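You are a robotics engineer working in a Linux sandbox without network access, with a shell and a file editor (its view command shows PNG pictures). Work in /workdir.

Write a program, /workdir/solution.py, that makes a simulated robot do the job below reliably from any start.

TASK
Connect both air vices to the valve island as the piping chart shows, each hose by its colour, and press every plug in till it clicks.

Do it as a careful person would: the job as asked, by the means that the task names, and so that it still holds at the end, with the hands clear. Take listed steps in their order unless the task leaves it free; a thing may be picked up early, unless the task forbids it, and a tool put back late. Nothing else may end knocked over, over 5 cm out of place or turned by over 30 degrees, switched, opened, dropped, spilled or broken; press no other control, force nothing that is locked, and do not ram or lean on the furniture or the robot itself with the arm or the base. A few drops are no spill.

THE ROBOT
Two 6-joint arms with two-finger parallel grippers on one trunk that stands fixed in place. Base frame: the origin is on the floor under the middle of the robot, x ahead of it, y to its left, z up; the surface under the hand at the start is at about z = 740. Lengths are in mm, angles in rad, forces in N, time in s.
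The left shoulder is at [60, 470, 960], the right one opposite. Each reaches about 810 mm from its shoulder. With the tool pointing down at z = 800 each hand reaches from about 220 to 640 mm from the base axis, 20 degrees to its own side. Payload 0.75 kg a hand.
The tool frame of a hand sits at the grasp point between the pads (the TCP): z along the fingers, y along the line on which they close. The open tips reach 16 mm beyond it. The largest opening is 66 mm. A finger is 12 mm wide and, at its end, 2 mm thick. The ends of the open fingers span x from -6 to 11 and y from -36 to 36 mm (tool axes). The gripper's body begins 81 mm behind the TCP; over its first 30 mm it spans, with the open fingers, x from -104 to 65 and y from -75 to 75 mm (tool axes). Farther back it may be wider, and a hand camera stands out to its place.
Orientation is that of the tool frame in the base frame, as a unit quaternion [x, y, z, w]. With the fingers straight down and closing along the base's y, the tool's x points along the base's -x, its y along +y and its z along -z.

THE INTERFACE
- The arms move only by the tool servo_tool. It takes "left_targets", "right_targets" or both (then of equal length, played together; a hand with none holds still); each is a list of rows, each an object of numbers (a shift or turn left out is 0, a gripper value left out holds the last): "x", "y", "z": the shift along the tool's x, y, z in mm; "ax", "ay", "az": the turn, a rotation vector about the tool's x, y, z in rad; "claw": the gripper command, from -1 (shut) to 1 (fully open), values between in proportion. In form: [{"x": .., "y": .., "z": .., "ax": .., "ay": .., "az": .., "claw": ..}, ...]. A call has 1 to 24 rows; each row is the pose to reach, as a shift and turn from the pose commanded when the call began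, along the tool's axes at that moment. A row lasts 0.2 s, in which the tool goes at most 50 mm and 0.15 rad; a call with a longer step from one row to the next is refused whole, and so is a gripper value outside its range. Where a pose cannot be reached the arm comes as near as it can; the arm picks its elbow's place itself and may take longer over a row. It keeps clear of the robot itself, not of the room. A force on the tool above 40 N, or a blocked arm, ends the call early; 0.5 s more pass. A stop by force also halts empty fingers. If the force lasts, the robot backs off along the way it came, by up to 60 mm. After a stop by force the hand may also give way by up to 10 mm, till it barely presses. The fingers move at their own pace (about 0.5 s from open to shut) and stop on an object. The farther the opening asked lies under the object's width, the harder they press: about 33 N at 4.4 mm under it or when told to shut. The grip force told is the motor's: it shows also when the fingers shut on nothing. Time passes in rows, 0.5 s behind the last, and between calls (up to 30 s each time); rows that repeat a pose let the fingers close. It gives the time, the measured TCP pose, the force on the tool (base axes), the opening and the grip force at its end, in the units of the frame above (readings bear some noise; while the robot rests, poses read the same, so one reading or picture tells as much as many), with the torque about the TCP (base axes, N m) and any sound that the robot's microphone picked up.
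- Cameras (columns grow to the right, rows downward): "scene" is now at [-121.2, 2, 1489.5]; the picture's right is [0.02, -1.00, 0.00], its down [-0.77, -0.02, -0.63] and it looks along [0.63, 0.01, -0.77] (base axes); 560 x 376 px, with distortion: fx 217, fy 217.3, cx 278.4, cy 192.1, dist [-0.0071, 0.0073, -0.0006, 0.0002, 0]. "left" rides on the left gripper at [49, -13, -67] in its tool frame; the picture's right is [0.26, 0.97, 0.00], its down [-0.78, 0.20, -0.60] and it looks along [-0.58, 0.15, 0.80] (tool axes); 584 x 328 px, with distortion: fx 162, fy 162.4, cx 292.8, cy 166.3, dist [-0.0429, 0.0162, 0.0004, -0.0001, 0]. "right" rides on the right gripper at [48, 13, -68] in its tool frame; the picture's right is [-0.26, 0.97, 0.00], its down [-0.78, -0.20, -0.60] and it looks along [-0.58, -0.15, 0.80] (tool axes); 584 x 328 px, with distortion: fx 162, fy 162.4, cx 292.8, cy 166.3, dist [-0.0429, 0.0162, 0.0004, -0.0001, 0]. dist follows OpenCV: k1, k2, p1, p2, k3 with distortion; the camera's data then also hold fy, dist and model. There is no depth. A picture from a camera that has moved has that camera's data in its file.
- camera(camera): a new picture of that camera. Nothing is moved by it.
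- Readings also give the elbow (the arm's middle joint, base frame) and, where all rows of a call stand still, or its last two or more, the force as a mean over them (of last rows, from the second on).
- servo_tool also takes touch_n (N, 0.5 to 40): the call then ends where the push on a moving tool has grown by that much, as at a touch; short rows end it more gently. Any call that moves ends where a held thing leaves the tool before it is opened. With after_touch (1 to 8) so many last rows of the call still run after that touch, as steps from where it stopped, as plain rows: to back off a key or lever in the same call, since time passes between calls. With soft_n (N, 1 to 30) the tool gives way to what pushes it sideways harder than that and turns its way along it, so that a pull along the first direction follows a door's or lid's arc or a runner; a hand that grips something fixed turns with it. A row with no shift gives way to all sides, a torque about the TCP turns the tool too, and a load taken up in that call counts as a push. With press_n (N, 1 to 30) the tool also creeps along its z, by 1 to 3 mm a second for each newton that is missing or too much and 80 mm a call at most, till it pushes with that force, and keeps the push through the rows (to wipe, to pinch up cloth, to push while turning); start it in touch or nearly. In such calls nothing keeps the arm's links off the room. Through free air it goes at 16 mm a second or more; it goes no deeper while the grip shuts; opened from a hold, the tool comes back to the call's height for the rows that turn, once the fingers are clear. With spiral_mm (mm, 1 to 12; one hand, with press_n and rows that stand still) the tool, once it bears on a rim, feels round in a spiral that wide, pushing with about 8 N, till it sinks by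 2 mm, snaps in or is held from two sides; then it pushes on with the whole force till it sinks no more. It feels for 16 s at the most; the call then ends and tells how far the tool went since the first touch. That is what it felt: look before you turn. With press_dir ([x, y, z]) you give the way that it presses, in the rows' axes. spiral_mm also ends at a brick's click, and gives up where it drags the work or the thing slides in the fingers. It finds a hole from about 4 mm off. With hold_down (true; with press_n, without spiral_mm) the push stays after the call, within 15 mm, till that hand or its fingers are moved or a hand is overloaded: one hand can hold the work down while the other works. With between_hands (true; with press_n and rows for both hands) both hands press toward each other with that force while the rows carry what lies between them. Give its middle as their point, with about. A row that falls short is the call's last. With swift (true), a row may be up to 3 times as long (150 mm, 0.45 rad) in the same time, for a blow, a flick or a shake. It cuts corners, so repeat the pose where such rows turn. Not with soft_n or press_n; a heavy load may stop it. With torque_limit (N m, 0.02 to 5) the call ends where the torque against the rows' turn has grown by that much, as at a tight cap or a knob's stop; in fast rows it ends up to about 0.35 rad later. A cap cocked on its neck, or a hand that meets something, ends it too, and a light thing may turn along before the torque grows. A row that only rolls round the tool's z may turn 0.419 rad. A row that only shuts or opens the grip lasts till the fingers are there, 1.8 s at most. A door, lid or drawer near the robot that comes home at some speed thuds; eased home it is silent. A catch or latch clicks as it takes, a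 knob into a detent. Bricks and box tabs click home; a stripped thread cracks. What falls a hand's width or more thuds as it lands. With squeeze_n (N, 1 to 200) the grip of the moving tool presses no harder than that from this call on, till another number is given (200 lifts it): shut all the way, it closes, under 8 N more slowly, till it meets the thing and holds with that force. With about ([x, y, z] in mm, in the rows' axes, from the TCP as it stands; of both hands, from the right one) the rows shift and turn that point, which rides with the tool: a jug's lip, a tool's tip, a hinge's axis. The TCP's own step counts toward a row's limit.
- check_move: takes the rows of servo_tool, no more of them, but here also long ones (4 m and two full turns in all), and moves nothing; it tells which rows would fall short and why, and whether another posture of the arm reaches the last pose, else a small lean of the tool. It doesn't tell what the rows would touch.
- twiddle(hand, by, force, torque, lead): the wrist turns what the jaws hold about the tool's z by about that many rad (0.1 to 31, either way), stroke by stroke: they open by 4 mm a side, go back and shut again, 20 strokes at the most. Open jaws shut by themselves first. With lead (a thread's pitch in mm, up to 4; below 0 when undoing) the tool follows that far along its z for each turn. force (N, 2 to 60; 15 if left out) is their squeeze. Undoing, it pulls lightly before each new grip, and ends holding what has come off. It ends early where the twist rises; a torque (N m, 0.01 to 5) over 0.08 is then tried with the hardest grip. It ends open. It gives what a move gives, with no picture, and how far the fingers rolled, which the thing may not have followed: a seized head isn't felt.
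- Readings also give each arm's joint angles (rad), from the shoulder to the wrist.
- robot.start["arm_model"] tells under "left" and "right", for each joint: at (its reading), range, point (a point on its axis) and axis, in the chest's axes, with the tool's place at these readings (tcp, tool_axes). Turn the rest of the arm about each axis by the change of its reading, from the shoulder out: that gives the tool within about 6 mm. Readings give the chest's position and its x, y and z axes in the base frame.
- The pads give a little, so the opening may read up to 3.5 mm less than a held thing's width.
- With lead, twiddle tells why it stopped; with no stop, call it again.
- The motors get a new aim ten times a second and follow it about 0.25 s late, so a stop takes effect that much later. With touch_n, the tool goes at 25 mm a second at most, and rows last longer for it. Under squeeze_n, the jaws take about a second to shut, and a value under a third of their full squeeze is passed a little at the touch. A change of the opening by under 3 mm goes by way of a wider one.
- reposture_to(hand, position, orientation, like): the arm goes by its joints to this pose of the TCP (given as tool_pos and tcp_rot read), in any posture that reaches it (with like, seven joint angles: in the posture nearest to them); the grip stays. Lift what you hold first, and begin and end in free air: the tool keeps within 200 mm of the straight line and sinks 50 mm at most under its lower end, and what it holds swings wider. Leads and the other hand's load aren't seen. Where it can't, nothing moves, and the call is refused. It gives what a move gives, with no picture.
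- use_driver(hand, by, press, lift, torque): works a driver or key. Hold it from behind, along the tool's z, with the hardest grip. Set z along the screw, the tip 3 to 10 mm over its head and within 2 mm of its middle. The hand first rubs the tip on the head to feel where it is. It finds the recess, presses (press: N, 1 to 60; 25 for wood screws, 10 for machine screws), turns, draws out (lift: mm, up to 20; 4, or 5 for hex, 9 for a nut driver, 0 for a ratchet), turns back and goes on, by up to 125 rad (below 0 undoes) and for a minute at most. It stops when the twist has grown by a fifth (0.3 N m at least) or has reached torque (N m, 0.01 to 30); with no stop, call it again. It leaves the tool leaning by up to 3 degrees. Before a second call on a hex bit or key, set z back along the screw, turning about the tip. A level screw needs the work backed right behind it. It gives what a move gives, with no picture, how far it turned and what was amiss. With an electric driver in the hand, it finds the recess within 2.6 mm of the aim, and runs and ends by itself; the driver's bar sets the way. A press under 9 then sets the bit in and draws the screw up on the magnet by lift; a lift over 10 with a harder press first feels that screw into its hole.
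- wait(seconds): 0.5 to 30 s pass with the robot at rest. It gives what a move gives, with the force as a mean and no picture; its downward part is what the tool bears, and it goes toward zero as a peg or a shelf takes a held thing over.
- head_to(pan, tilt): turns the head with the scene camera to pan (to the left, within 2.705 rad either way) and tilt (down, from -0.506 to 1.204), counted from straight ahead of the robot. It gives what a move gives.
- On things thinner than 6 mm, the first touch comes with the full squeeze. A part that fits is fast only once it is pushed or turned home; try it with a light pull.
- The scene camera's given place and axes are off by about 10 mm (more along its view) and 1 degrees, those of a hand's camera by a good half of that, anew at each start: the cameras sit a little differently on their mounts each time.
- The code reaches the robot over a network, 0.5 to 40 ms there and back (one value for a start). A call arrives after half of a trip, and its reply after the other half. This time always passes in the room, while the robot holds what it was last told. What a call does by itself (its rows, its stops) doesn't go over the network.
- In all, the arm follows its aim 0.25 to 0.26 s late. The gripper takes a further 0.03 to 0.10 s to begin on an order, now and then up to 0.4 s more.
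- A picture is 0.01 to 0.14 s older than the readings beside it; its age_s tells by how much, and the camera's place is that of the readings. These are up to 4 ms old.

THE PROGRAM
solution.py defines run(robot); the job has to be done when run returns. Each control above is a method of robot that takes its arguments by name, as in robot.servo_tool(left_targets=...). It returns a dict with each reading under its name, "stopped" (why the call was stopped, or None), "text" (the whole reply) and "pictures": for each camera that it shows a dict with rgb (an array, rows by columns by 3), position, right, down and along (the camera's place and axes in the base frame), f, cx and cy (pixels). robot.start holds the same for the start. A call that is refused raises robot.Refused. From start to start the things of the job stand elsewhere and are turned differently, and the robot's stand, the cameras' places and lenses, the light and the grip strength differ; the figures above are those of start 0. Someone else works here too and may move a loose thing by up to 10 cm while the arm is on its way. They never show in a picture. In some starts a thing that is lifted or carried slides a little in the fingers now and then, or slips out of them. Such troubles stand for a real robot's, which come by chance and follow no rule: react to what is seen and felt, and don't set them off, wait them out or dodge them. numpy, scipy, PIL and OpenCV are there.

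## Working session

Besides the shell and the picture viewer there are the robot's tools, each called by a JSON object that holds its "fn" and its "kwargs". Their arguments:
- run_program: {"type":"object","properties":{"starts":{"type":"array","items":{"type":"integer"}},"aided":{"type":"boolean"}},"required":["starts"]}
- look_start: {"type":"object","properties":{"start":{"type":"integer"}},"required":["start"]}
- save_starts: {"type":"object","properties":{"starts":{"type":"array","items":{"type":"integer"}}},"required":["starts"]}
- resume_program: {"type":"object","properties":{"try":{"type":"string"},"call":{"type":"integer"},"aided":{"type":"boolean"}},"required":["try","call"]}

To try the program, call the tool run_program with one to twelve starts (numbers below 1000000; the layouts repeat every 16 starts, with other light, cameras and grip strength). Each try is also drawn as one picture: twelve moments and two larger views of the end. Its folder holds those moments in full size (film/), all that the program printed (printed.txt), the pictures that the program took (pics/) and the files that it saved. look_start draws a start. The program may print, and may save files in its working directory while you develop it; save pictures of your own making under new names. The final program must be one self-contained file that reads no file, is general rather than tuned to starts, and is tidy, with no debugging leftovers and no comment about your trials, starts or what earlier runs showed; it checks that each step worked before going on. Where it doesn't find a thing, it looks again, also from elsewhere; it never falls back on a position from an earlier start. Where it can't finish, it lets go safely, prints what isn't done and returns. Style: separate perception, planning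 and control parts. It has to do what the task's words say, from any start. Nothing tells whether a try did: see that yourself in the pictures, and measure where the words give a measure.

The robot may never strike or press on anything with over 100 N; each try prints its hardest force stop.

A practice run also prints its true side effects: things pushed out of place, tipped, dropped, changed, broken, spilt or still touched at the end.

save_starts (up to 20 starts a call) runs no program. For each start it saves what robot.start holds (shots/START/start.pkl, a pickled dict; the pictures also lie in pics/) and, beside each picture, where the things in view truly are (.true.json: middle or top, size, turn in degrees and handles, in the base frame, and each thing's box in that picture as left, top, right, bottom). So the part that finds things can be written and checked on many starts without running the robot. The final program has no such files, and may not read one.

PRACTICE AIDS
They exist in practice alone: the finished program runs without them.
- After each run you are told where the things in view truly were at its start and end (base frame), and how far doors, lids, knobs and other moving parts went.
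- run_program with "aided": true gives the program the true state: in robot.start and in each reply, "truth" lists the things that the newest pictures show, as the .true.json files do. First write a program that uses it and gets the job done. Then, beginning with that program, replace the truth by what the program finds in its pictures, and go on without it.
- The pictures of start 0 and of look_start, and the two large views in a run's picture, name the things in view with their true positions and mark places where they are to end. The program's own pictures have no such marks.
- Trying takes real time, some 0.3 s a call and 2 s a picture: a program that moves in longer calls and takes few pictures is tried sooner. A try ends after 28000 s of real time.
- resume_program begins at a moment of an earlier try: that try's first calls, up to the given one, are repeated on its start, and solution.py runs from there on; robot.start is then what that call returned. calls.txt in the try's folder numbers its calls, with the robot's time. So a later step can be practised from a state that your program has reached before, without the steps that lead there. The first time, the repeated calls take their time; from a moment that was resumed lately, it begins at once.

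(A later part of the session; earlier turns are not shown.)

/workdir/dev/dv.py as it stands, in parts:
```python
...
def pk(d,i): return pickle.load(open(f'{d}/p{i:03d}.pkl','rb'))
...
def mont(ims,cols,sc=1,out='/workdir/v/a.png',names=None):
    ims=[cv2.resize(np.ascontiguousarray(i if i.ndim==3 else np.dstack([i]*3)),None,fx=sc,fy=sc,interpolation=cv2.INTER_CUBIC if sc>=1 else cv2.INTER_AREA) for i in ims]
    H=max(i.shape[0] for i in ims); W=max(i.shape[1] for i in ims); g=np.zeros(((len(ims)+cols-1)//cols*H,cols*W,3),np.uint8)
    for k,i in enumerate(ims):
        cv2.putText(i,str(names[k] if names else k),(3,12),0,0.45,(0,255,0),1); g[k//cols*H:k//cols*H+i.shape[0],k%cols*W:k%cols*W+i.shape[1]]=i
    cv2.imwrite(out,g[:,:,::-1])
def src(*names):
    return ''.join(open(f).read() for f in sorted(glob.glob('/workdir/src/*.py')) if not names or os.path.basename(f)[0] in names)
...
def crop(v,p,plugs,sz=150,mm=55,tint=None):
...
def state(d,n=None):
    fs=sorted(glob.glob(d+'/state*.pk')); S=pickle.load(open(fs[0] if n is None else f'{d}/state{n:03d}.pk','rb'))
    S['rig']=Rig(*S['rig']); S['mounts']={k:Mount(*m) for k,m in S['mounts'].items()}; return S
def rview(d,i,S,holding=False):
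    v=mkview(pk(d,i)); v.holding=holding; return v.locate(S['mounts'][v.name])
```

```bash
cd /workdir && ls runs/ runs/013_start1 | head -60; cut -c1-230 runs/013_start1/printed.txt | head -120
```

```text
runs/:
002_start1
003_start2
004_start2
004_start5
005_start2
006_start2
007_start2
008_start2
009_start2
010_start2
011_start0
011_start1
011_start2
011_start3
011_start4
011_start5
011_start6
011_start7
012_start10
012_start11
012_start12
012_start13
012_start14
012_start15
012_start8
012_start9
013_start1
013_start2

runs/013_start1:
calls.txt
film
film.png
p000.pkl
p001.pkl
p002.pkl
p003.pkl
p004.pkl
p005.pkl
p006.pkl
p007.pkl
p008.pkl
p009.pkl
p010.pkl
p011.pkl
p012.pkl
p013.pkl
p014.pkl
p015.pkl
p016.pkl
p017.pkl
p018.pkl
p019.pkl
p020.pkl
p021.pkl
p022.pkl
p023.pkl
p024.pkl
p025.pkl
[73 p33 t93] look b0.73 [266 -73 748]90 [314 349 748]90 | b0.73 [373 225 748]90 [ 304 -192  748]90 | y0.71 [302 138 748]90 [ 352 -284  748]90 | y0.71 [390 159 748]90 [ 427 -264  748]90
[73 p33 t93] step blue [ 304. -192.  748.] -> CLAMP 2 right lean 35 side [-0.01  0.    1.  ] w 34.0 reach 7.9 heading 0 cost 2.4
[75 p34 t110] aim [ 304.45 -192.38  749.75] tilt 88 ax [-0.29 -0.95 -0.04] true[ 299. -193.  749.] tilt 86 match 0.84
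[79 p35 t116] aim [ 304.25 -192.04  750.83] tilt 88 ax [-0.3  -0.95 -0.04] true[ 299. -193.  749.] tilt 86 match 0.85
[84 p35 t126] down err(tool) [-1.57 -0.49  1.79] dz -2.4 reach 7.9 lean 35 w 34.0
[85 p35 t128] shut held [ 3.15  0.   11.28] lean 35.0 y -0.00 w 17.0
[91 p36 t141] hold held [ 3.75  1.08 11.6 ] lean 35.1 y -0.01 world [ 516.36 -193.81  880.22] tilt 1 true[ 512. -196.  880.] tilt 3 match 0.85 w 17.0
[93 p37 t144] hold held [ 4.01  1.03 11.48] lean 35.2 y -0.02 world [ 515.7  -195.56  861.55] tilt 1 true[ 512. -197.  862.] tilt 2 match 0.82 w 17.0
[93 p37 t144] mouth shift [ 0.54 -0.    0.47] at [ 516.24 -194.79  823.47]
[97 p37 t152] over tip-mouth(fwd,left,up) [ 1.08 -0.21  6.41] tilt 0 w 17.0
[98 p37 t170] felt tip-mouth(fwd,left,up) [ 6.82  6.69 -0.04] tilt 2 w 17.0 F [6.0, 13.1, 9.7] click False the right tool went since the first touch: [4.0, 6.4, -0.2]
[100 p38 t171] hold held [ 3.77  1.13 11.05] lean 35.7 y -0.02 world [ 513.06 -209.94  844.  ] tilt 3 true[ 509. -212.  844.] tilt 1 match 0.80 w 17.0
[102 p38 t175] over tip-mouth(fwd,left,up) [-0.04 -0.43  5.51] tilt 0 w 17.0
[103 p38 t186] felt tip-mouth(fwd,left,up) [-3.61  1.   -5.62] tilt 2 w 17.0 F [-2.8, -1.3, -0.6] click False the right tool went since the first touch: [-4.9, -0.3, -6.4] stopped in row 4 (right hand): it sank and bears again, or
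    call 107 servo_tool ['heard: snap']
[107 p38 t190] pressed tip-mouth(fwd,left,up) [ -4.     0.51 -10.6 ] tilt 1 w 17.0 F [11.0, 4.9, 21.9] click True 
[110 p38 t195] left w 30.0
[132 p47 t219] look b0.76 CLAMP 2 [383  65 756]49 | b0.72 [266 -73 748]90 [315 349 748]90 | y0.77 [301 138 748]90 [ 352 -284  748]90 | y0.39 [ 427 -264  748]90 [390 159 748]90
[132 p47 t219] step blue [383.  65. 756.] -> A2 left lean 35 side [-0.58  0.37  0.73] w 34.0 reach 11.0 heading 0 cost 3.8
[134 p48 t230] aim [383.27  64.7  756.1 ] tilt 49 ax [-0.44  0.62 -0.65] true[379.  65. 756.] tilt 51 match 0.82
[138 p49 t238] aim [382.91  65.54 757.48] tilt 50 ax [-0.42  0.64 -0.64] true[379.  65. 756.] tilt 51 match 0.85
[143 p49 t248] down err(tool) [ 0.32 -0.04  0.5 ] dz -0.5 reach 11.0 lean 35 w 34.0
[144 p49 t249] shut held [ 3.47 -0.    9.89] lean 34.8 y 0.00 w 15.2
[149 p50 t260] hold held [ 3.85  0.44 10.08] lean 34.0 y 0.01 world [516.01 -16.12 859.71] tilt 1 true[513. -17. 860.] tilt 2 match 0.85 w 14.8
[151 p51 t262] hold held [3.87 0.37 9.95] lean 34.0 y 0.02 world [515.59 -16.48 837.08] tilt 0 true[513. -17. 838.] tilt 2 match 0.82 w 14.8
[151 p51 t262] mouth shift [-0.12  0.64 -0.01] at [515.61 -15.04 800.99]
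[153 p51 t266] over tip-mouth(fwd,left,up) [-0.68  0.12  6.  ] tilt 0 w 14.8
[154 p51 t275] felt tip-mouth(fwd,left,up) [-3.21  0.1  -6.67] tilt 3 w 14.8 F [-1.8, 1.3, 1.5] click False the left tool went since the first touch: [-5.6, 1.8, -7.2] stopped in row 4 (left hand): it sank and bears again, or is h
    call 157 servo_tool ['heard: snap']
[157 p51 t279] pressed tip-mouth(fwd,left,up) [ -3.2    0.25 -10.8 ] tilt 3 w 14.8 F [6.2, -6.5, 17.7] click True 
[160 p51 t284] left w 30.0
[182 p60 t309] look b0.74 [314 349 748]90 [266 -73 748]90 | b0.69 A2 CLAMP 2 | y0.78 [301 138 748]90 [ 352 -284  748]90 | y0.71 [390 159 748]90 [ 427 -264  748]90
[182 p60 t309] step yellow [390. 159. 748.] -> OPEN 1 left lean 35 side [-0.01 -0.    1.  ] w 34.0 reach 7.9 heading -55 cost 2.2
[184 p61 t325] aim [390.08 159.23 748.46] tilt 86 ax [-0.12  0.99  0.07] true[385. 160. 748.] tilt 90 match 0.89
[188 p62 t332] aim [390.19 159.48 749.02] tilt 87 ax [-0.11  0.99  0.06] true[385. 160. 748.] tilt 90 match 0.87
[192 p62 t340] down err(tool) [-0.64  0.01  1.94] dz -2.0 reach 7.9 lean 35 w 33.7
[193 p62 t341] shut held [ 2.43 -0.   10.77] lean 35.0 y 0.00 w 17.0
[199 p63 t355] hold held [ 2.58 -0.57 10.65] lean 34.1 y 0.02 world [514.56 293.26 882.8 ] tilt 1 true[509. 292. 884.] tilt 1 match 0.83 w 17.0
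[202 p64 t360] hold held [ 2.73 -0.4  10.56] lean 34.0 y 0.02 world [516.94 296.51 860.53] tilt 0 true[512. 295. 861.] tilt 1 match 0.85 w 17.0
[202 p64 t360] mouth shift [ 0.45  0.17 -0.06] at [516.23 295.65 822.94]
[206 p64 t368] over tip-mouth(fwd,left,up) [ 0.46 -0.2   6.12] tilt 0 w 17.0
    call 207 servo_tool ['heard: snap']
[207 p64 t380] felt tip-mouth(fwd,left,up) [ -0.12  -0.39 -11.85] tilt 1 w 17.0 F [-0.4, 0.4, 0.2] click True the left tool went since the first touch: [-0.1, 0.2, -7.9] stopped in row 4 (left hand): it sank and bears again, or is
[207 p64 t380] pressed tip-mouth(fwd,left,up) [ -0.12  -0.39 -11.85] tilt 1 w 17.0 F [-0.4, 0.4, 0.2] click True the left tool went since the first touch: [-0.1, 0.2, -7.9] stopped in row 4 (left hand): it sank and bears again, or
[210 p64 t384] left w 30.0
[232 p73 t408] look b0.72 [266 -73 748]90 [314 349 748]90 | b0.70 A2 CLAMP 2 | y0.78 [ 352 -284  748]90 [301 138 748]90 | y0.61 [426  53 756]52 OPEN 1
[232 p73 t408] step yellow [426.  53. 756.] -> B1 left lean 35 side [-0.59 -0.2   0.78] w 34.0 reach 11.0 heading 0 cost 1.0
[234 p74 t420] aim [425.3   53.36 756.53] tilt 52 ax [-0.75 -0.25 -0.62] true[420.  53. 756.] tilt 51 match 0.73
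[238 p75 t428] aim [424.09  53.54 758.59] tilt 52 ax [-0.75 -0.25 -0.61] true[420.  53. 756.] tilt 51 match 0.85
[242 p75 t436] down err(tool) [ 0.03  0.58 -0.41] dz 0.4 reach 11.0 lean 35 w 34.0
[243 p75 t438] shut held [ 3.74  0.   10.33] lean 34.9 y 0.00 w 14.8
[247 p76 t446] hold held [ 4.19 -0.05 10.52] lean 33.0 y 0.02 world [518.29  36.77 858.22] tilt 2 true[517.  36. 858.] tilt 4 match 0.81 w 14.8
[249 p77 t448] hold held [ 4.23 -0.02 10.46] lean 32.7 y 0.02 world [516.75  34.88 841.72] tilt 0 true[516.  35. 842.] tilt 2 match 0.81 w 14.8
[249 p77 t448] mouth shift [-0.42  0.46 -0.02] at [515.32  36.8  800.98]
[253 p77 t456] over tip-mouth(fwd,left,up) [0.09 0.4  6.76] tilt 0 w 14.8
[254 p77 t470] felt tip-mouth(fwd,left,up) [-4.   -0.01 -7.07] tilt 3 w 14.8 F [-5.2, 6.3, 0.9] click False the left tool went since the first touch: [-7.1, 1.6, -7.8] stopped in row 4 (left hand): it sank and bears again, or is h
    call 256 servo_tool ['heard: snap']
[256 p77 t472] pressed tip-mouth(fwd,left,up) [ -4.02  -0.01 -10.8 ] tilt 3 w 14.8 F [8.1, -10.4, 11.6] click True 
[259 p77 t477] left w 30.0
[281 p86 t502] look b0.73 [266 -73 748]90 [315 349 748]90 | b0.71 A2 CLAMP 2 | y0.78 [301 138 748]90 [ 352 -284  748]90 | y0.59 B1 OPEN 1
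[281 p86 t502] step yellow [ 352. -284.  748.] -> OPEN 2 right lean 35 side [-0.01 -0.    1.  ] w 34.0 reach 7.9 heading 55 cost 2.3
[283 p87 t515] aim [ 351.91 -284.25  748.96] tilt 88 ax [ 0.12 -0.99  0.04] true[ 347. -285.  748.] tilt 90 match 0.87
[286 p88 t519] aim [ 351.67 -283.87  750.14] tilt 88 ax [ 0.12 -0.99  0.04] true[ 347. -285.  748.] tilt 90 match 0.89
[291 p88 t530] down err(tool) [-1.33 -1.07  2.91] dz -3.1 reach 7.9 lean 35 w 34.0
[292 p88 t531] shut held [ 3.17  0.   10.12] lean 34.9 y -0.00 w 17.0
Setback: the right arm was stopped: stopped in row 2 (right hand): the held thing left the tool; the commanded pose is now the measured one
[318 p97 t559] look b0.73 [314 349 748]90 [266 -73 748]90 | b0.70 A2 CLAMP 2 | y0.77 [302 127 748]90 [ 352 -295  748]90 | y0.62 B1 OPEN 1
[318 p97 t559] step blue [314. 349. 748.] -> CLAMP 1 left lean 35 side [-0.01  0.    1.  ] w 34.0 reach 7.9 heading 0 cost 2.7
[320 p98 t573] aim [314.7  349.16 747.64] tilt 88 ax [ 0.1   0.99 -0.03] true[309. 349. 748.] tilt 90 match 0.88
[323 p99 t577] aim [314.69 349.09 748.79] tilt 89 ax [ 0.11  0.99 -0.01] true[309. 349. 748.] tilt 90 match 0.89
[327 p99 t585] down err(tool) [-1.45  0.07  3.04] dz -3.3 reach 7.9 lean 35 w 33.7
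[328 p99 t586] shut held [ 3.43 -0.   10.08] lean 35.1 y 0.00 w 17.0
[334 p100 t601] hold held [ 4.07  0.81 10.08] lean 34.3 y 0.03 world [515.99 217.76 880.71] tilt 2 true[510. 217. 882.] tilt 4 match 0.84 w 14.8
[336 p101 t603] hold held [4.25 0.92 9.93] lean 34.2 y 0.04 world [517.07 214.64 862.03] tilt 0 true[511. 213. 863.] tilt 4 match 0.84 w 14.8
[336 p101 t603] mouth shift [0.18 0.3  0.01] at [515.95 215.75 823.01]
[338 p101 t607] over tip-mouth(fwd,left,up) [-0.18  0.27  6.11] tilt 0 w 14.8
    call 339 servo_tool ['heard: snap']
[339 p101 t622] felt tip-mouth(fwd,left,up) [ -0.75   1.57 -12.14] tilt 2 w 14.8 F [-2.1, 1.1, 1.3] click True the left tool went since the first touch: [-2.2, -0.3, -6.4] stopped in row 4 (left hand): it sank and bears again, or 
[339 p101 t622] pressed tip-mouth(fwd,left,up) [ -0.75   1.57 -12.14] tilt 2 w 14.8 F [-2.1, 1.1, 1.3] click True the left tool went since the first touch: [-2.2, -0.3, -6.4] stopped in row 4 (left hand): it sank and bears again, 
[342 p101 t626] left w 30.0
[364 p110 t650] look b0.75 CLAMP 1 [315 -12 757]52 | b0.68 A2 CLAMP 2 | y0.71 [302 127 748]90 [ 352 -295  748]90 | y0.59 B1 OPEN 1
[364 p110 t650] step blue [315. -12. 757.] -> A1 left lean 35 side [-0.58 -0.26  0.77] w 34.0 reach 11.0 heading 0 cost 3.0
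[366 p111 t662] aim [314.68 -11.65 757.01] tilt 52 ax [-0.59 -0.52 -0.62] true[310. -12. 756.] tilt 53 match 0.81
[369 p112 t665] aim [314.16 -12.01 758.39] tilt 52 ax [-0.59 -0.52 -0.62] true[310. -12. 756.] tilt 53 match 0.81
[371 p112 t669] down err(tool) [-0.91 -0.85 -0.48] dz 0.7 reach 11.0 lean 35 w 33.7
[372 p112 t671] shut held [ 4.18  0.   10.79] lean 34.7 y -0.00 w 15.9
[376 p113 t679] hold held [ 7.07  0.42 12.08] lean 37.7 y 0.03 world [513.68  88.91 856.67] tilt 3 true[509.  88. 857.] tilt 2 match 0.82 w 14.8
[378 p114 t681] hold held [ 7.3   0.37 11.86] lean 39.2 y 0.04 world [515.    88.06 839.27] tilt 2 true[511.  87. 840.] tilt 5 match 0.83 w 14.8
[378 p114 t681] mouth shift [0.12 0.34 0.04] at [515.86  88.71 801.04]
[382 p114 t689] over tip-mouth(fwd,left,up) [ 0.57 -0.2   5.75] tilt 0 w 14.8
    call 383 servo_tool ['heard: snap']
[383 p114 t701] felt tip-mouth(fwd,left,up) [ -2.15   1.06 -10.55] tilt 2 w 14.8 F [-0.3, 0.5, -0.7] click True the left tool went since the first touch: [-3.7, 0.8, -8.5] stopped in row 4 (left hand): it sank and bears again, or 
[383 p114 t701] pressed tip-mouth(fwd,left,up) [ -2.15   1.06 -10.55] tilt 2 w 14.8 F [-0.3, 0.5, -0.7] click True the left tool went since the first touch: [-3.7, 0.8, -8.5] stopped in row 4 (left hand): it sank and bears again, 
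[386 p114 t705] left w 30.0
[408 p123 t730] look b0.59 CLAMP 1 A1 | b0.71 A2 CLAMP 2 | y0.77 [302 127 748]90 [ 352 -295  748]90 | y0.54 B1 OPEN 1
[408 p123 t730] step yellow [ 352. -295.  748.] -> OPEN 2 right lean 35 side [-0.01 -0.    1.  ] w 34.0 reach 7.9 heading 55 cost 3.8
[410 p124 t740] aim [ 352.04 -295.26  749.46] tilt 88 ax [ 0.12 -0.99  0.04] true[ 348. -296.  748.] tilt 90 match 0.88
[413 p125 t744] aim [ 352.04 -294.98  750.47] tilt 88 ax [ 0.12 -0.99  0.03] true[ 348. -296.  748.] tilt 90 match 0.89
[418 p125 t754] down err(tool) [-2.31  0.35  2.57] dz -3.4 reach 7.9 lean 35 w 34.0
[419 p125 t756] shut held [ 4.76  0.   10.77] lean 34.8 y -0.00 w 17.0
[425 p126 t770] hold held [ 4.49  0.66 10.29] lean 35.0 y -0.00 world [ 514.69 -274.85  881.28] tilt 0 true[ 511. -274.  880.] tilt 1 match 0.85 w 17.0
[427 p127 t772] hold held [4.64 0.83 9.97] lean 34.6 y -0.01 world [ 517.26 -274.98  863.49] tilt 1 true[ 514. -274.  863.] tilt 1 match 0.84 w 17.0
[427 p127 t772] mouth shift [0.72 0.72 0.8 ] at [ 516.4  -274.12  823.8 ]
[431 p127 t780] over tip-mouth(fwd,left,up) [-0.11 -0.71  6.58] tilt 0 w 17.0
[432 p127 t794] felt tip-mouth(fwd,left,up) [ 2.54  1.61 -5.21] tilt 2 w 17.0 F [-0.5, 0.1, 1.1] click False the right tool went since the first touch: [-1.8, 3.3, -6.3] stopped in row 4 (right hand): it sank and bears again, or i
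    call 437 servo_tool ['heard: snap']
[437 p127 t800] pressed tip-mouth(fwd,left,up) [ -1.29   0.72 -12.81] tilt 2 w 16.6 F [8.1, 0.9, 25.5] click True 
[440 p127 t805] left w 29.6
[462 p136 t828] look b0.60 A1 CLAMP 1 | b0.66 A2 CLAMP 2 | y0.77 [365 -16 757]53 OPEN 2
[462 p136 t828] step yellow [365. -16. 757.] -> B2 right lean 35 side [-0.56  0.26  0.78] w 34.0 reach 11.0 heading 0 cost 2.3
[464 p137 t837] aim [365.05 -15.79 756.66] tilt 53 ax [-0.59  0.53 -0.61] true[360. -16. 756.] tilt 51 match 0.90
[468 p138 t842] aim [364.81 -15.5  757.52] tilt 53 ax [-0.59  0.53 -0.61] true[360. -16. 756.] tilt 51 match 0.92
[471 p138 t849] down err(tool) [ 0.18 -0.63  0.9 ] dz -1.0 reach 11.0 lean 35 w 33.7
[472 p138 t850] shut held [3.84 0.   9.69] lean 34.8 y 0.00 w 16.3
Setback: the right arm was stopped: stopped in row 2 (right hand): the held thing left the tool; the commanded pose is now the measured one
[498 p147 t878] look b0.60 CLAMP 1 A1 | b0.67 A2 CLAMP 2 | y0.77 OPEN 2 [358 -20 757]53 | y0.54 B1 OPEN 1
[498 p147 t878] step yellow [358. -20. 757.] -> B2 left lean 35 side [-0.52  0.33  0.79] w 34.0 reach 11.0 heading -15 cost 3.5
[500 p148 t887] aim [358.34 -20.22 756.7 ] tilt 52 ax [-0.6   0.52 -0.61] true[354. -21. 756.] tilt 50 match 0.87
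[503 p149 t891] aim [358.04 -19.6  757.91] tilt 52 ax [-0.59  0.52 -0.61] true[354. -21. 756.] tilt 50 match 0.91
[508 p149 t901] down err(tool) [-0.45  0.04 -0.31] dz 0.3 reach 11.0 lean 35 w 33.7
```

View /workdir/start0/pics/000_scene.png

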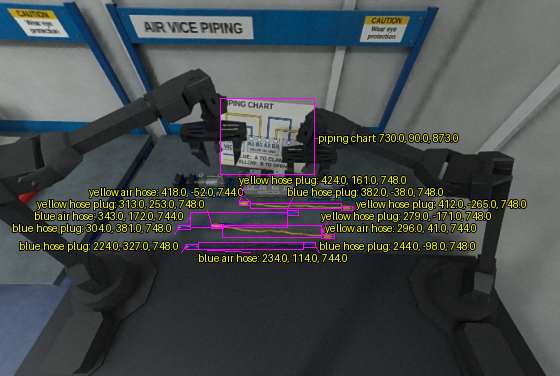

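```bash
cd /workdir && cut -c1-210 runs/013_start2/printed.txt | head -90
```

```text
[73 p33 t91] look b0.78 [342 283 748]90 [ 270 -131  748]90 | b0.77 [ 230 -247  748]90 [254 178 748]90 | y0.73 [314 214 748]90 [ 320 -210  748]90 | y0.72 [ 393 -175  748]90 [400 250 748]90
[73 p33 t91] step yellow [400. 250. 748.] -> OPEN 1 left lean 35 side [-0.01 -0.    1.  ] w 34.0 reach 7.9 heading -45 cost 2.3
[75 p34 t108] aim [399.84 250.43 748.6 ] tilt 86 ax [-0.02  1.    0.07] true[408. 245. 748.] tilt 90 match 0.88
[79 p35 t114] aim [399.99 250.49 749.09] tilt 86 ax [-0.01  1.    0.06] true[408. 245. 748.] tilt 90 match 0.88
[83 p35 t122] down err(tool) [-0.37 -1.05  2.21] dz -2.0 reach 7.9 lean 35 w 33.9
[84 p35 t124] shut held [ 2.45 -0.   10.03] lean 35.1 y 0.00 w 17.1
[90 p36 t137] hold held [ 2.8  -1.19 10.12] lean 34.8 y 0.01 world [499.3  352.62 881.59] tilt 0 true[509. 343. 882.] tilt 1 match 0.83 w 17.1
[92 p37 t139] hold held [ 2.87 -1.34  9.93] lean 34.6 y 0.01 world [503.25 353.53 860.1 ] tilt 0 true[513. 344. 861.] tilt 0 match 0.84 w 17.1
[92 p37 t139] mouth shift [ 0.2   0.28 -0.13] at [502.09 353.48 822.87]
[96 p37 t147] over tip-mouth(fwd,left,up) [-2.18 -0.46  4.62] tilt 0 w 17.1
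    call 97 servo_tool ['heard: snap']
[97 p37 t156] felt tip-mouth(fwd,left,up) [ -1.48  -1.11 -10.79] tilt 2 w 17.1 F [-1.9, 1.3, 3.2] click True the left tool went since the first touch: [0.3, 0.6, -5.8] stopped in row 4 (left hand): it sank and 
[97 p37 t156] pressed tip-mouth(fwd,left,up) [ -1.48  -1.11 -10.79] tilt 2 w 17.1 F [-1.9, 1.3, 3.2] click True the left tool went since the first touch: [0.3, 0.6, -5.8] stopped in row 4 (left hand): it sank a
[100 p37 t160] left w 29.9
[122 p46 t182] look b0.79 [ 270 -131  748]90 [342 282 748]90 | b0.76 [ 231 -248  748]90 [255 178 748]90 | y0.74 [314 213 748]90 [ 320 -210  748]90 | y0.71 [411 101 757]47 OPEN 1
[122 p46 t182] step yellow [411. 101. 757.] -> B1 left lean 35 side [-0.64 -0.25  0.72] w 34.0 reach 11.0 heading 10 cost 1.5
[124 p47 t194] aim [410.45 101.19 758.23] tilt 47 ax [-0.64 -0.35 -0.68] true[416.  96. 757.] tilt 47 match 0.77
[127 p48 t198] aim [409.82 100.99 759.94] tilt 47 ax [-0.64 -0.35 -0.68] true[416.  96. 757.] tilt 47 match 0.77
[132 p48 t207] down err(tool) [-0.76 -0.78  0.32] dz -0.2 reach 11.0 lean 35 w 33.9
[133 p48 t209] shut held [ 4.34  0.   10.07] lean 34.8 y 0.00 w 17.1
[137 p49 t216] hold held [ 3.88 -1.15 10.  ] lean 38.0 y -0.02 world [508.42  92.73 857.68] tilt 4 true[518.  87. 858.] tilt 3 match 0.85 w 17.1
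[139 p50 t218] hold held [ 3.58 -1.4  10.04] lean 38.2 y -0.02 world [504.13  92.84 840.07] tilt 0 true[518.  88. 839.] tilt 0 match 0.82 w 14.8
[139 p50 t218] mouth shift [-1.37  0.5  -0.41] at [504.35  93.89 800.59]
[141 p50 t222] over tip-mouth(fwd,left,up) [-0.43 -0.02  5.91] tilt 0 w 14.8
[142 p50 t236] felt tip-mouth(fwd,left,up) [ 14.53   8.1  -18.22] tilt 1 w 14.8 F [-2.7, 3.5, 0.8] click False the left tool went since the first touch: [11.9, 10.1, -20.1] stopped in row 4 (left hand): it sank
[147 p50 t241] pressed tip-mouth(fwd,left,up) [ 14.77   7.7  -19.41] tilt 1 w 14.8 F [4.4, -8.1, 32.1] click False 
[149 p51 t243] hold held [ 2.4  -1.39  9.34] lean 35.7 y 0.02 world [500.93 100.01 833.29] tilt 5 true[514.  95. 833.] tilt 8 match 0.84 w 14.8
[153 p51 t251] over tip-mouth(fwd,left,up) [-0.37  0.39  6.93] tilt 0 w 14.8
[154 p51 t265] felt tip-mouth(fwd,left,up) [ 13.67  10.63 -16.72] tilt 1 w 14.8 F [-1.2, 2.6, -0.3] click False the left tool went since the first touch: [11.5, 11.9, -18.1] stopped in row 4 (left hand): it san
[159 p51 t271] pressed tip-mouth(fwd,left,up) [ 13.77  10.02 -18.02] tilt 1 w 14.8 F [2.8, -3.1, 32.3] click False 
[161 p52 t272] hold held [ 0.91 -1.43  8.51] lean 33.7 y 0.05 world [500.81  98.15 831.45] tilt 5 true[514.  93. 831.] tilt 8 match 0.82 w 14.8
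[165 p52 t280] over tip-mouth(fwd,left,up) [-0.95  1.5   5.69] tilt 0 w 14.8
[166 p52 t293] felt tip-mouth(fwd,left,up) [ 13.62   6.51 -15.22] tilt 1 w 14.8 F [-1.1, 3.2, 0.2] click False the left tool went since the first touch: [11.0, 9.4, -16.5] stopped in row 4 (left hand): it sank 
[171 p52 t298] pressed tip-mouth(fwd,left,up) [ 13.74   5.94 -16.53] tilt 2 w 14.8 F [0.3, 4.0, 31.4] click False 
[173 p53 t300] hold held [-1.11 -2.03  7.26] lean 32.3 y 0.06 world [501.28  97.92 833.6 ] tilt 3 true[515.  94. 833.] tilt 5 match 0.83 w 14.8
Setback: the plug did not click home
[197 p62 t326] look b0.78 [342 283 748]90 [ 270 -131  748]90 | b0.77 [ 231 -248  748]90 [255 179 748]90 | y0.74 [ 320 -210  748]90 [313 214 748]90 | y0.63 [527  48 798]58 OPEN 1
[197 p62 t326] step yellow [ 320. -210.  748.] -> OPEN 2 right lean 35 side [-0.01  0.    1.  ] w 34.0 reach 7.9 heading 60 cost 2.3
[199 p63 t342] aim [ 321.   -210.24  747.97] tilt 90 ax [-0.14 -0.99  0.  ] true[ 321. -214.  748.] tilt 90 match 0.83
[203 p64 t348] aim [ 320.81 -209.9   749.3 ] tilt 90 ax [-0.14 -0.99  0.  ] true[ 321. -214.  748.] tilt 90 match 0.88
[208 p64 t358] down err(tool) [-2.56 -2.25  2.28] dz -3.3 reach 7.9 lean 35 w 33.9
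[209 p64 t359] shut held [ 4.38  0.   10.6 ] lean 35.0 y 0.00 w 17.1
[215 p65 t373] hold held [ 4.13  1.32 10.17] lean 34.7 y 0.00 world [ 510.13 -216.94  880.41] tilt 0 true[ 512. -223.  881.] tilt 1 match 0.86 w 17.1
[218 p66 t377] hold held [ 4.36  1.28 10.  ] lean 34.4 y 0.00 world [ 508.55 -221.33  859.3 ] tilt 1 true[ 510. -227.  860.] tilt 1 match 0.85 w 17.1
[218 p66 t377] mouth shift [-0.76  0.22 -0.12] at [ 509.55 -218.36  822.88]
[222 p66 t385] over tip-mouth(fwd,left,up) [-0.77 -0.4   6.01] tilt 0 w 17.1
    call 223 servo_tool ['heard: snap']
[223 p66 t398] felt tip-mouth(fwd,left,up) [ -0.33   0.82 -11.62] tilt 2 w 17.1 F [-0.5, -0.7, 0.5] click True the right tool went since the first touch: [-0.2, -0.2, -7.7] stopped in row 4 (right hand): it san
[223 p66 t398] pressed tip-mouth(fwd,left,up) [ -0.33   0.82 -11.62] tilt 2 w 17.1 F [-0.5, -0.7, 0.5] click True the right tool went since the first touch: [-0.2, -0.2, -7.7] stopped in row 4 (right hand): it 
[226 p66 t402] left w 29.9
[248 p75 t424] look b0.79 [378 213 748]90 [ 272 -190  748]90 | b0.77 [255 178 748]90 [ 230 -248  748]90 | y0.75 [339   3 753]62 OPEN 2 | y0.63 [527  49 799]59 OPEN 1
[248 p75 t424] step yellow [339.   3. 753.] -> B2 left lean 25 side [-0.52  0.06  0.85] w 34.0 reach 11.0 heading -15 cost 3.4
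[250 p76 t437] aim [339.32   3.36 752.98] tilt 62 ax [-0.71  0.53 -0.47] true[344.  -2. 753.] tilt 62 match 0.85
[254 p77 t444] aim [338.69   3.84 754.57] tilt 62 ax [-0.71  0.52 -0.47] true[344.  -2. 753.] tilt 62 match 0.83
[257 p77 t450] down err(tool) [1.51 0.65 2.82] dz -2.7 reach 11.0 lean 25 w 33.6
[258 p77 t452] shut held [ 1.09 -0.    5.57] lean 25.6 y -0.00 w 15.1
[263 p78 t462] hold held [ 3.13 -0.72  6.57] lean 26.8 y 0.00 world [507.3  -10.63 857.05] tilt 2 true[516. -19. 859.] tilt 3 match 0.82 w 14.8
[266 p79 t466] hold held [ 3.08 -0.76  6.52] lean 27.9 y 0.01 world [506.94 -11.32 838.46] tilt 1 true[516. -20. 840.] tilt 2 match 0.84 w 14.8
[266 p79 t466] mouth shift [-1.3   1.3  -1.04] at [505.95  -9.64 799.96]
[269 p79 t472] over tip-mouth(fwd,left,up) [-0.08 -0.05  5.95] tilt 0 w 14.8
[270 p79 t489] felt tip-mouth(fwd,left,up) [-3.86 -5.23 -0.67] tilt 3 w 14.8 F [-9.6, 3.2, 13.8] click False the left tool went since the first touch: [-7.0, -0.4, -0.6]
[272 p80 t490] hold held [ 3.21 -0.7   6.55] lean 28.0 y 0.01 world [501.31  -8.39 820.96] tilt 2 true[511. -17. 823.] tilt 2 match 0.83 w 14.8
[276 p80 t498] over tip-mouth(fwd,left,up) [0.67 0.26 7.38] tilt 0 w 14.8
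[277 p80 t512] felt tip-mouth(fwd,left,up) [ 9.9   3.49 -9.63] tilt 1 w 14.8 F [-1.9, 4.4, 1.6] click False the left tool went since the first touch: [8.2, 3.4, -12.2] stopped in row 4 (left hand): it sank and 
[282 p80 t518] pressed tip-mouth(fwd,left,up) [ 10.37   3.18 -11.66] tilt 1 w 14.8 F [8.3, -12.3, 27.3] click False 
[284 p81 t519] hold held [ 4.41 -0.65  7.13] lean 28.4 y 0.01 world [504.88  -7.56 829.75] tilt 1 true[514. -16. 831.] tilt 4 match 0.84 w 14.8
[288 p81 t527] over tip-mouth(fwd,left,up) [-0.85  0.    4.43] tilt 0 w 14.8
[289 p81 t545] felt tip-mouth(fwd,left,up) [ -4.98 -10.64  -0.6 ] tilt 4 w 14.8 F [0.9, -12.8, 12.2] click False the left tool went since the first touch: [-10.9, -3.1, -1.0]
[291 p82 t546] hold held [ 4.28 -0.4   7.22] lean 25.9 y 0.02 world [500.31  -3.84 823.41] tilt 5 true[509. -13. 825.] tilt 9 match 0.84 w 14.8
Setback: the plug did not click home
[315 p91 t573] look b0.78 [ 230 -247  748]90 [254 178 748]90 | b0.64 [408 268 748]90 [ 577 -105  755]70 | y0.65 OPEN 2 [506  68 800]41 | y0.63 [525  49 800]60 OPEN 1
[315 p91 t573] step blue [254. 178. 748.] -> A2 left lean 25 side [ 0.16 -0.01  0.99] w 34.0 reach 6.4 heading 0 cost 6.2
[317 p92 t587] aim [255.4  179.31 748.25] tilt 89 ax [0.04 1.   0.01] true[261. 175. 748.] tilt 90 match 0.86
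[321 p93 t593] aim [255.74 179.54 750.46] tilt 88 ax [0.05 1.   0.03] true[261. 175. 748.] tilt 90 match 0.89
[326 p93 t603] down err(tool) [-1.24 -1.32  1.35] dz -1.5 reach 6.4 lean 25 w 33.9
[327 p93 t604] shut held [ 2.3   0.   11.59] lean 25.1 y -0.00 w 16.8
[333 p94 t619] hold held [ 3.18 -0.29 12.11] lean 24.5 y 0.02 world [507.17  41.17 857.97] tilt 2 true[517.  34. 860.] tilt 2 match 0.88 w 14.8
[335 p95 t621] hold held [ 2.95 -0.45 12.11] lean 24.4 y 0.03 world [505.13  40.03 839.15] tilt 0 true[515.  32. 841.] tilt 1 match 0.88 w 14.8
[335 p95 t621] mouth shift [-0.96  0.97 -0.6 ] at [505.52  42.2  800.4 ]
[339 p95 t628] over tip-mouth(fwd,left,up) [-0.61  3.12  4.25] tilt 0 w 14.8
[340 p95 t646] felt tip-mouth(fwd,left,up) [-1.33 -0.86 -4.4 ] tilt 2 w 14.8 F [-0.4, 3.0, 12.6] click False the left tool went since the first touch: [-2.5, 0.3, -3.9]
[345 p95 t652] pressed tip-mouth(fwd,left,up) [-16.05   0.85 -34.75] tilt 1 w 11.6 F [0.3, -7.9, 30.6] click False 
Setback: the plug has slipped out of the fingers
    call 349 servo_tool ['heard: thud']
[370 p104 t681] look b0.77 [301 -52 748]90 [480 324 795]68 | y0.64 [526  49 800]58 OPEN 1 | y0.63 OPEN 2 [507  67 801]44
[370 p104 t681] step blue [301. -52. 748.] -> CLAMP 2 right lean 25 side [-0.01  0.    1.  ] w 34.0 reach 7.9 heading 0 cost 5.4
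[372 p105 t694] aim [301.25 -52.46 749.49] tilt 90 ax [-0.34 -0.94 -0.01] true[304. -57. 748.] tilt 92 match 0.90
[376 p106 t699] aim [300.93 -52.55 751.33] tilt 89 ax [-0.34 -0.94 -0.01] true[304. -57. 748.] tilt 92 match 0.90
[381 p106 t710] down err(tool) [ 2.54 -0.2   4.5 ] dz -3.0 reach 7.9 lean 25 w 33.9
[382 p106 t711] shut held [-0.57 -0.    7.85] lean 25.8 y -0.00 w 17.1
```

```bash
cd /workdir && cat > dev/h1.py <<'E'
exec(open('/workdir/dev/dv.py').read()); exec(src('a','b','c','d'))
d='/workdir/runs/013_start1'
ims=[pk(d,i)['rgb'] for i in (37,51,64,77)]
mont(ims,2,1.6)
E
python3 dev/h1.py
```

```text
(no output)
```

View /workdir/v/a.png

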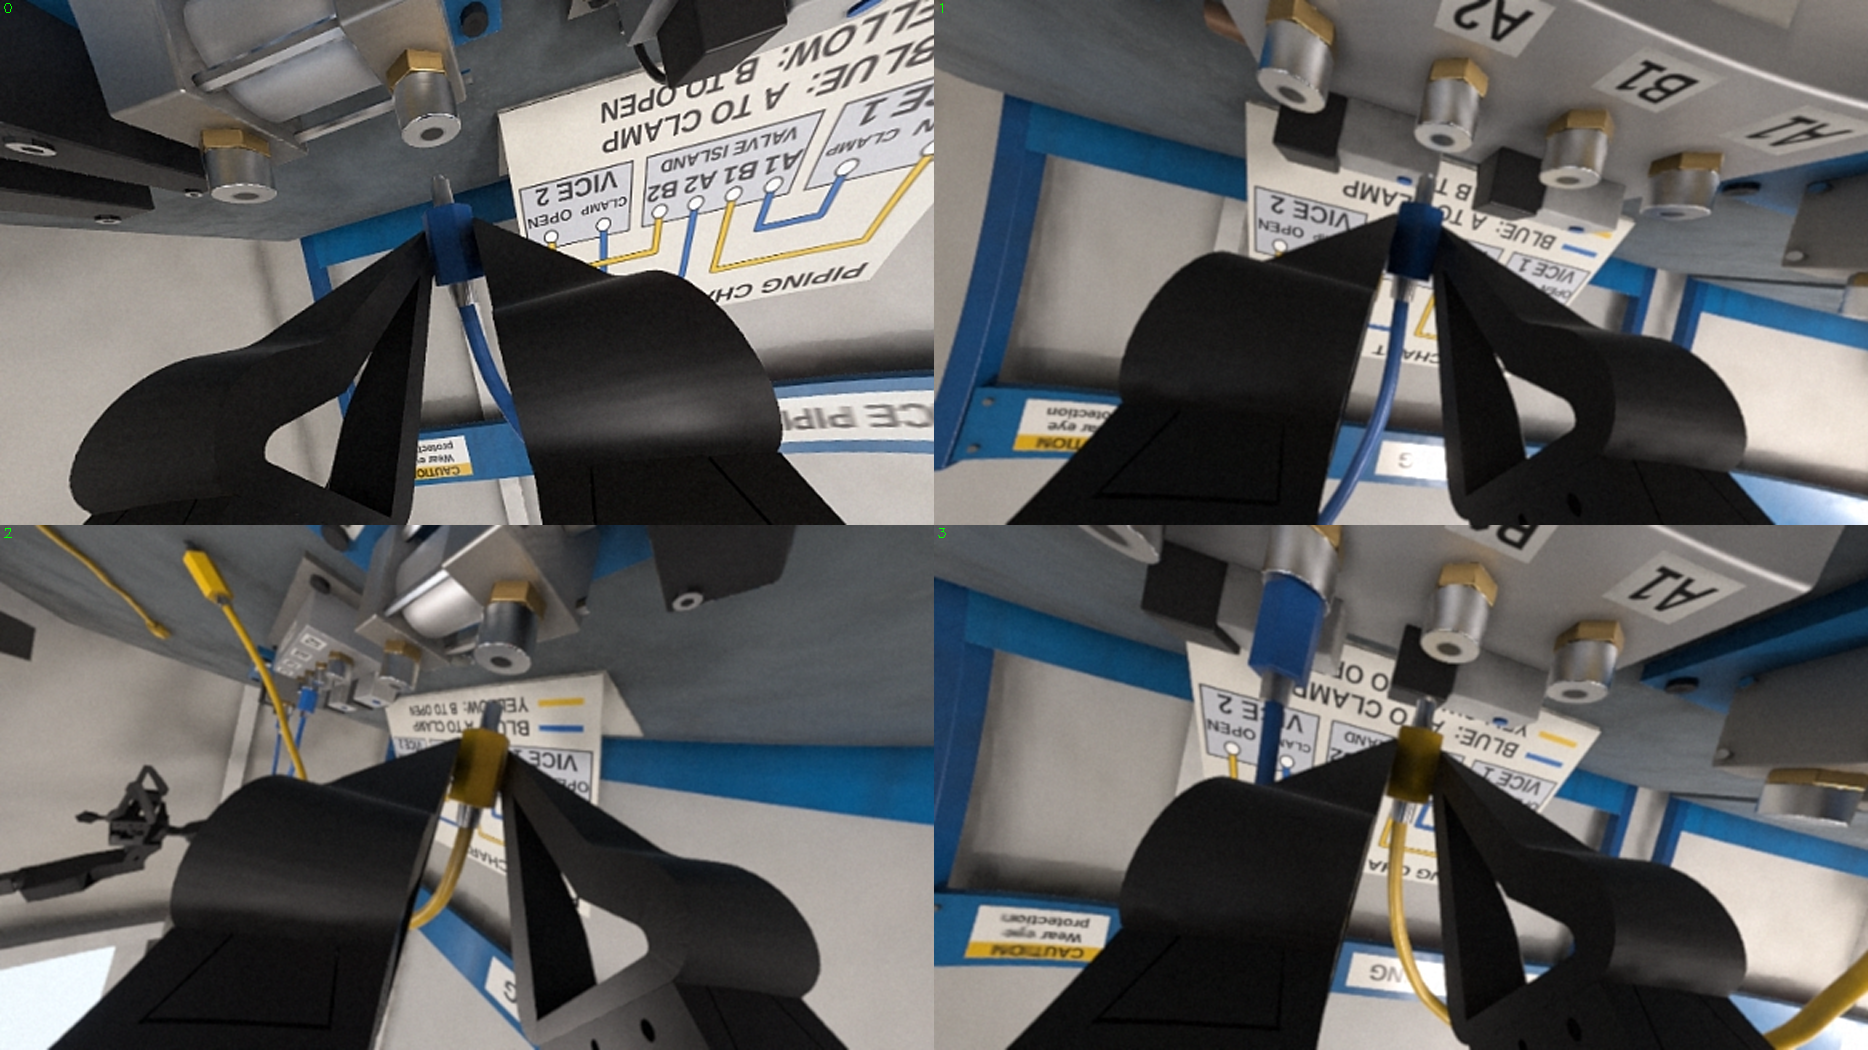

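```bash
cd /workdir && cat > dev/h2.py <<'E'
exec(open('/workdir/dev/dv.py').read()); exec(src('a','b','c','d'))
d='/workdir/runs/013_start1'
for t in pk(d,77)['truth']: print(t)
print(pk(d,77).keys())
import re
H=[]
for d in ('/workdir/runs/013_start1','/workdir/runs/013_start2'):
    for l in open(d+'/printed.txt'):
        m=re.match(r'\[\d+ p(\d+) t\d+\] hold held \[(.*?)\] lean (\S+) y (\S+)',l)
        if m: H.append((d,int(m[1]),np.array(m[2].split(),float),float(m[3]),float(m[4])))
print(len(H)); pickle.dump(H,open('/tmp/H.pk','wb'))
ims=[];names=[]
for d,i,mid,lean,y in H[:32:2]+H[32:48:2]:
    S=state(d); v=rview(d,i,S,True); tcp,ax=v.tool
    ims.append(crop(v,tcp+ax@mid,[],sz=300,mm=30)); names.append(f'{d[-1]}:{i} w{v.opening}')
mont(ims,6,1,names=names)
E
python3 dev/h2.py
```

```text
{'name': 'blue air hose', 'centre': [285.0, 138.0, 744.0], 'corners': [[264.0, -51.0, 748.0], [264.0, -51.0, 748.0], [306.0, 326.0, 748.0], [306.0, 326.0, 748.0]], 'top_z': 748.0}
{'name': 'blue hose plug', 'centre': [309.0, 349.0, 748.0], 'size': [16.0, 18.0, 46.0], 'yaw': -155.0, 'tilt': 90, 'foot_top_z': [740.0, 756.0]}
{'name': 'blue hose plug', 'centre': [261.0, -74.0, 748.0], 'size': [16.0, 18.0, 46.0], 'yaw': -133.0, 'tilt': 90, 'foot_top_z': [740.0, 756.0]}
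{'name': 'yellow air hose', 'centre': [320.0, -74.0, 744.0], 'corners': [[299.0, 115.0, 748.0], [344.0, -262.0, 748.0], [344.0, -262.0, 748.0], [299.0, 115.0, 748.0]], 'top_z': 748.0}
{'name': 'yellow hose plug', 'centre': [296.0, 138.0, 748.0], 'size': [16.0, 18.0, 46.0], 'yaw': 127.0, 'tilt': 90, 'foot_top_z': [740.0, 756.0]}
{'name': 'yellow hose plug', 'centre': [347.0, -285.0, 748.0], 'size': [16.0, 18.0, 46.0], 'yaw': 155.0, 'tilt': 90, 'foot_top_z': [740.0, 756.0]}
{'name': 'blue air hose', 'centre': [508.0, -100.0, 931.0], 'corners': [[507.0, -11.0, 872.0], [509.0, -195.0, 859.0], [511.0, -195.0, 887.0], [508.0, -12.0, 887.0]], 'top_z': 989.0}
{'name': 'blue hose plug', 'centre': [509.0, -15.0, 814.0], 'size': [16.0, 18.0, 46.0], 'yaw': 91.0, 'tilt': 3, 'foot_top_z': [790.0, 837.0]}
{'name': 'blue hose plug', 'centre': [510.0, -195.0, 836.0], 'size': [16.0, 18.0, 46.0], 'yaw': -177.0, 'tilt': 2, 'foot_top_z': [812.0, 859.0]}
{'name': 'yellow air hose', 'centre': [520.0, 164.0, 934.0], 'corners': [[511.0, 295.0, 858.0], [517.0, 35.0, 865.0], [517.0, 36.0, 872.0], [511.0, 295.0, 858.0]], 'top_z': 976.0}
{'name': 'yellow hose plug', 'centre': [510.0, 295.0, 835.0], 'size': [16.0, 18.0, 46.0], 'yaw': -57.0, 'tilt': 2, 'foot_top_z': [812.0, 859.0]}
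{'name': 'yellow hose plug', 'centre': [516.0, 35.0, 842.0], 'size': [16.0, 18.0, 46.0], 'yaw': -149.0, 'tilt': 2, 'foot_top_z': [819.0, 865.0]}
{'name': 'piping chart', 'centre': [763.0, 48.0, 873.0], 'size': [420.0, 193.0, 265.0], 'yaw': -92.0, 'tilt': 0, 'foot_top_z': [740.0, 1005.0]}
dict_keys(['position', 'right', 'down', 'along', 'f', 'cx', 'cy', 'fy', 'dist', 'model', 'age_s', 'rgb', 'cam', 'call', 'tag', 'reading', 'truth'])
36
```

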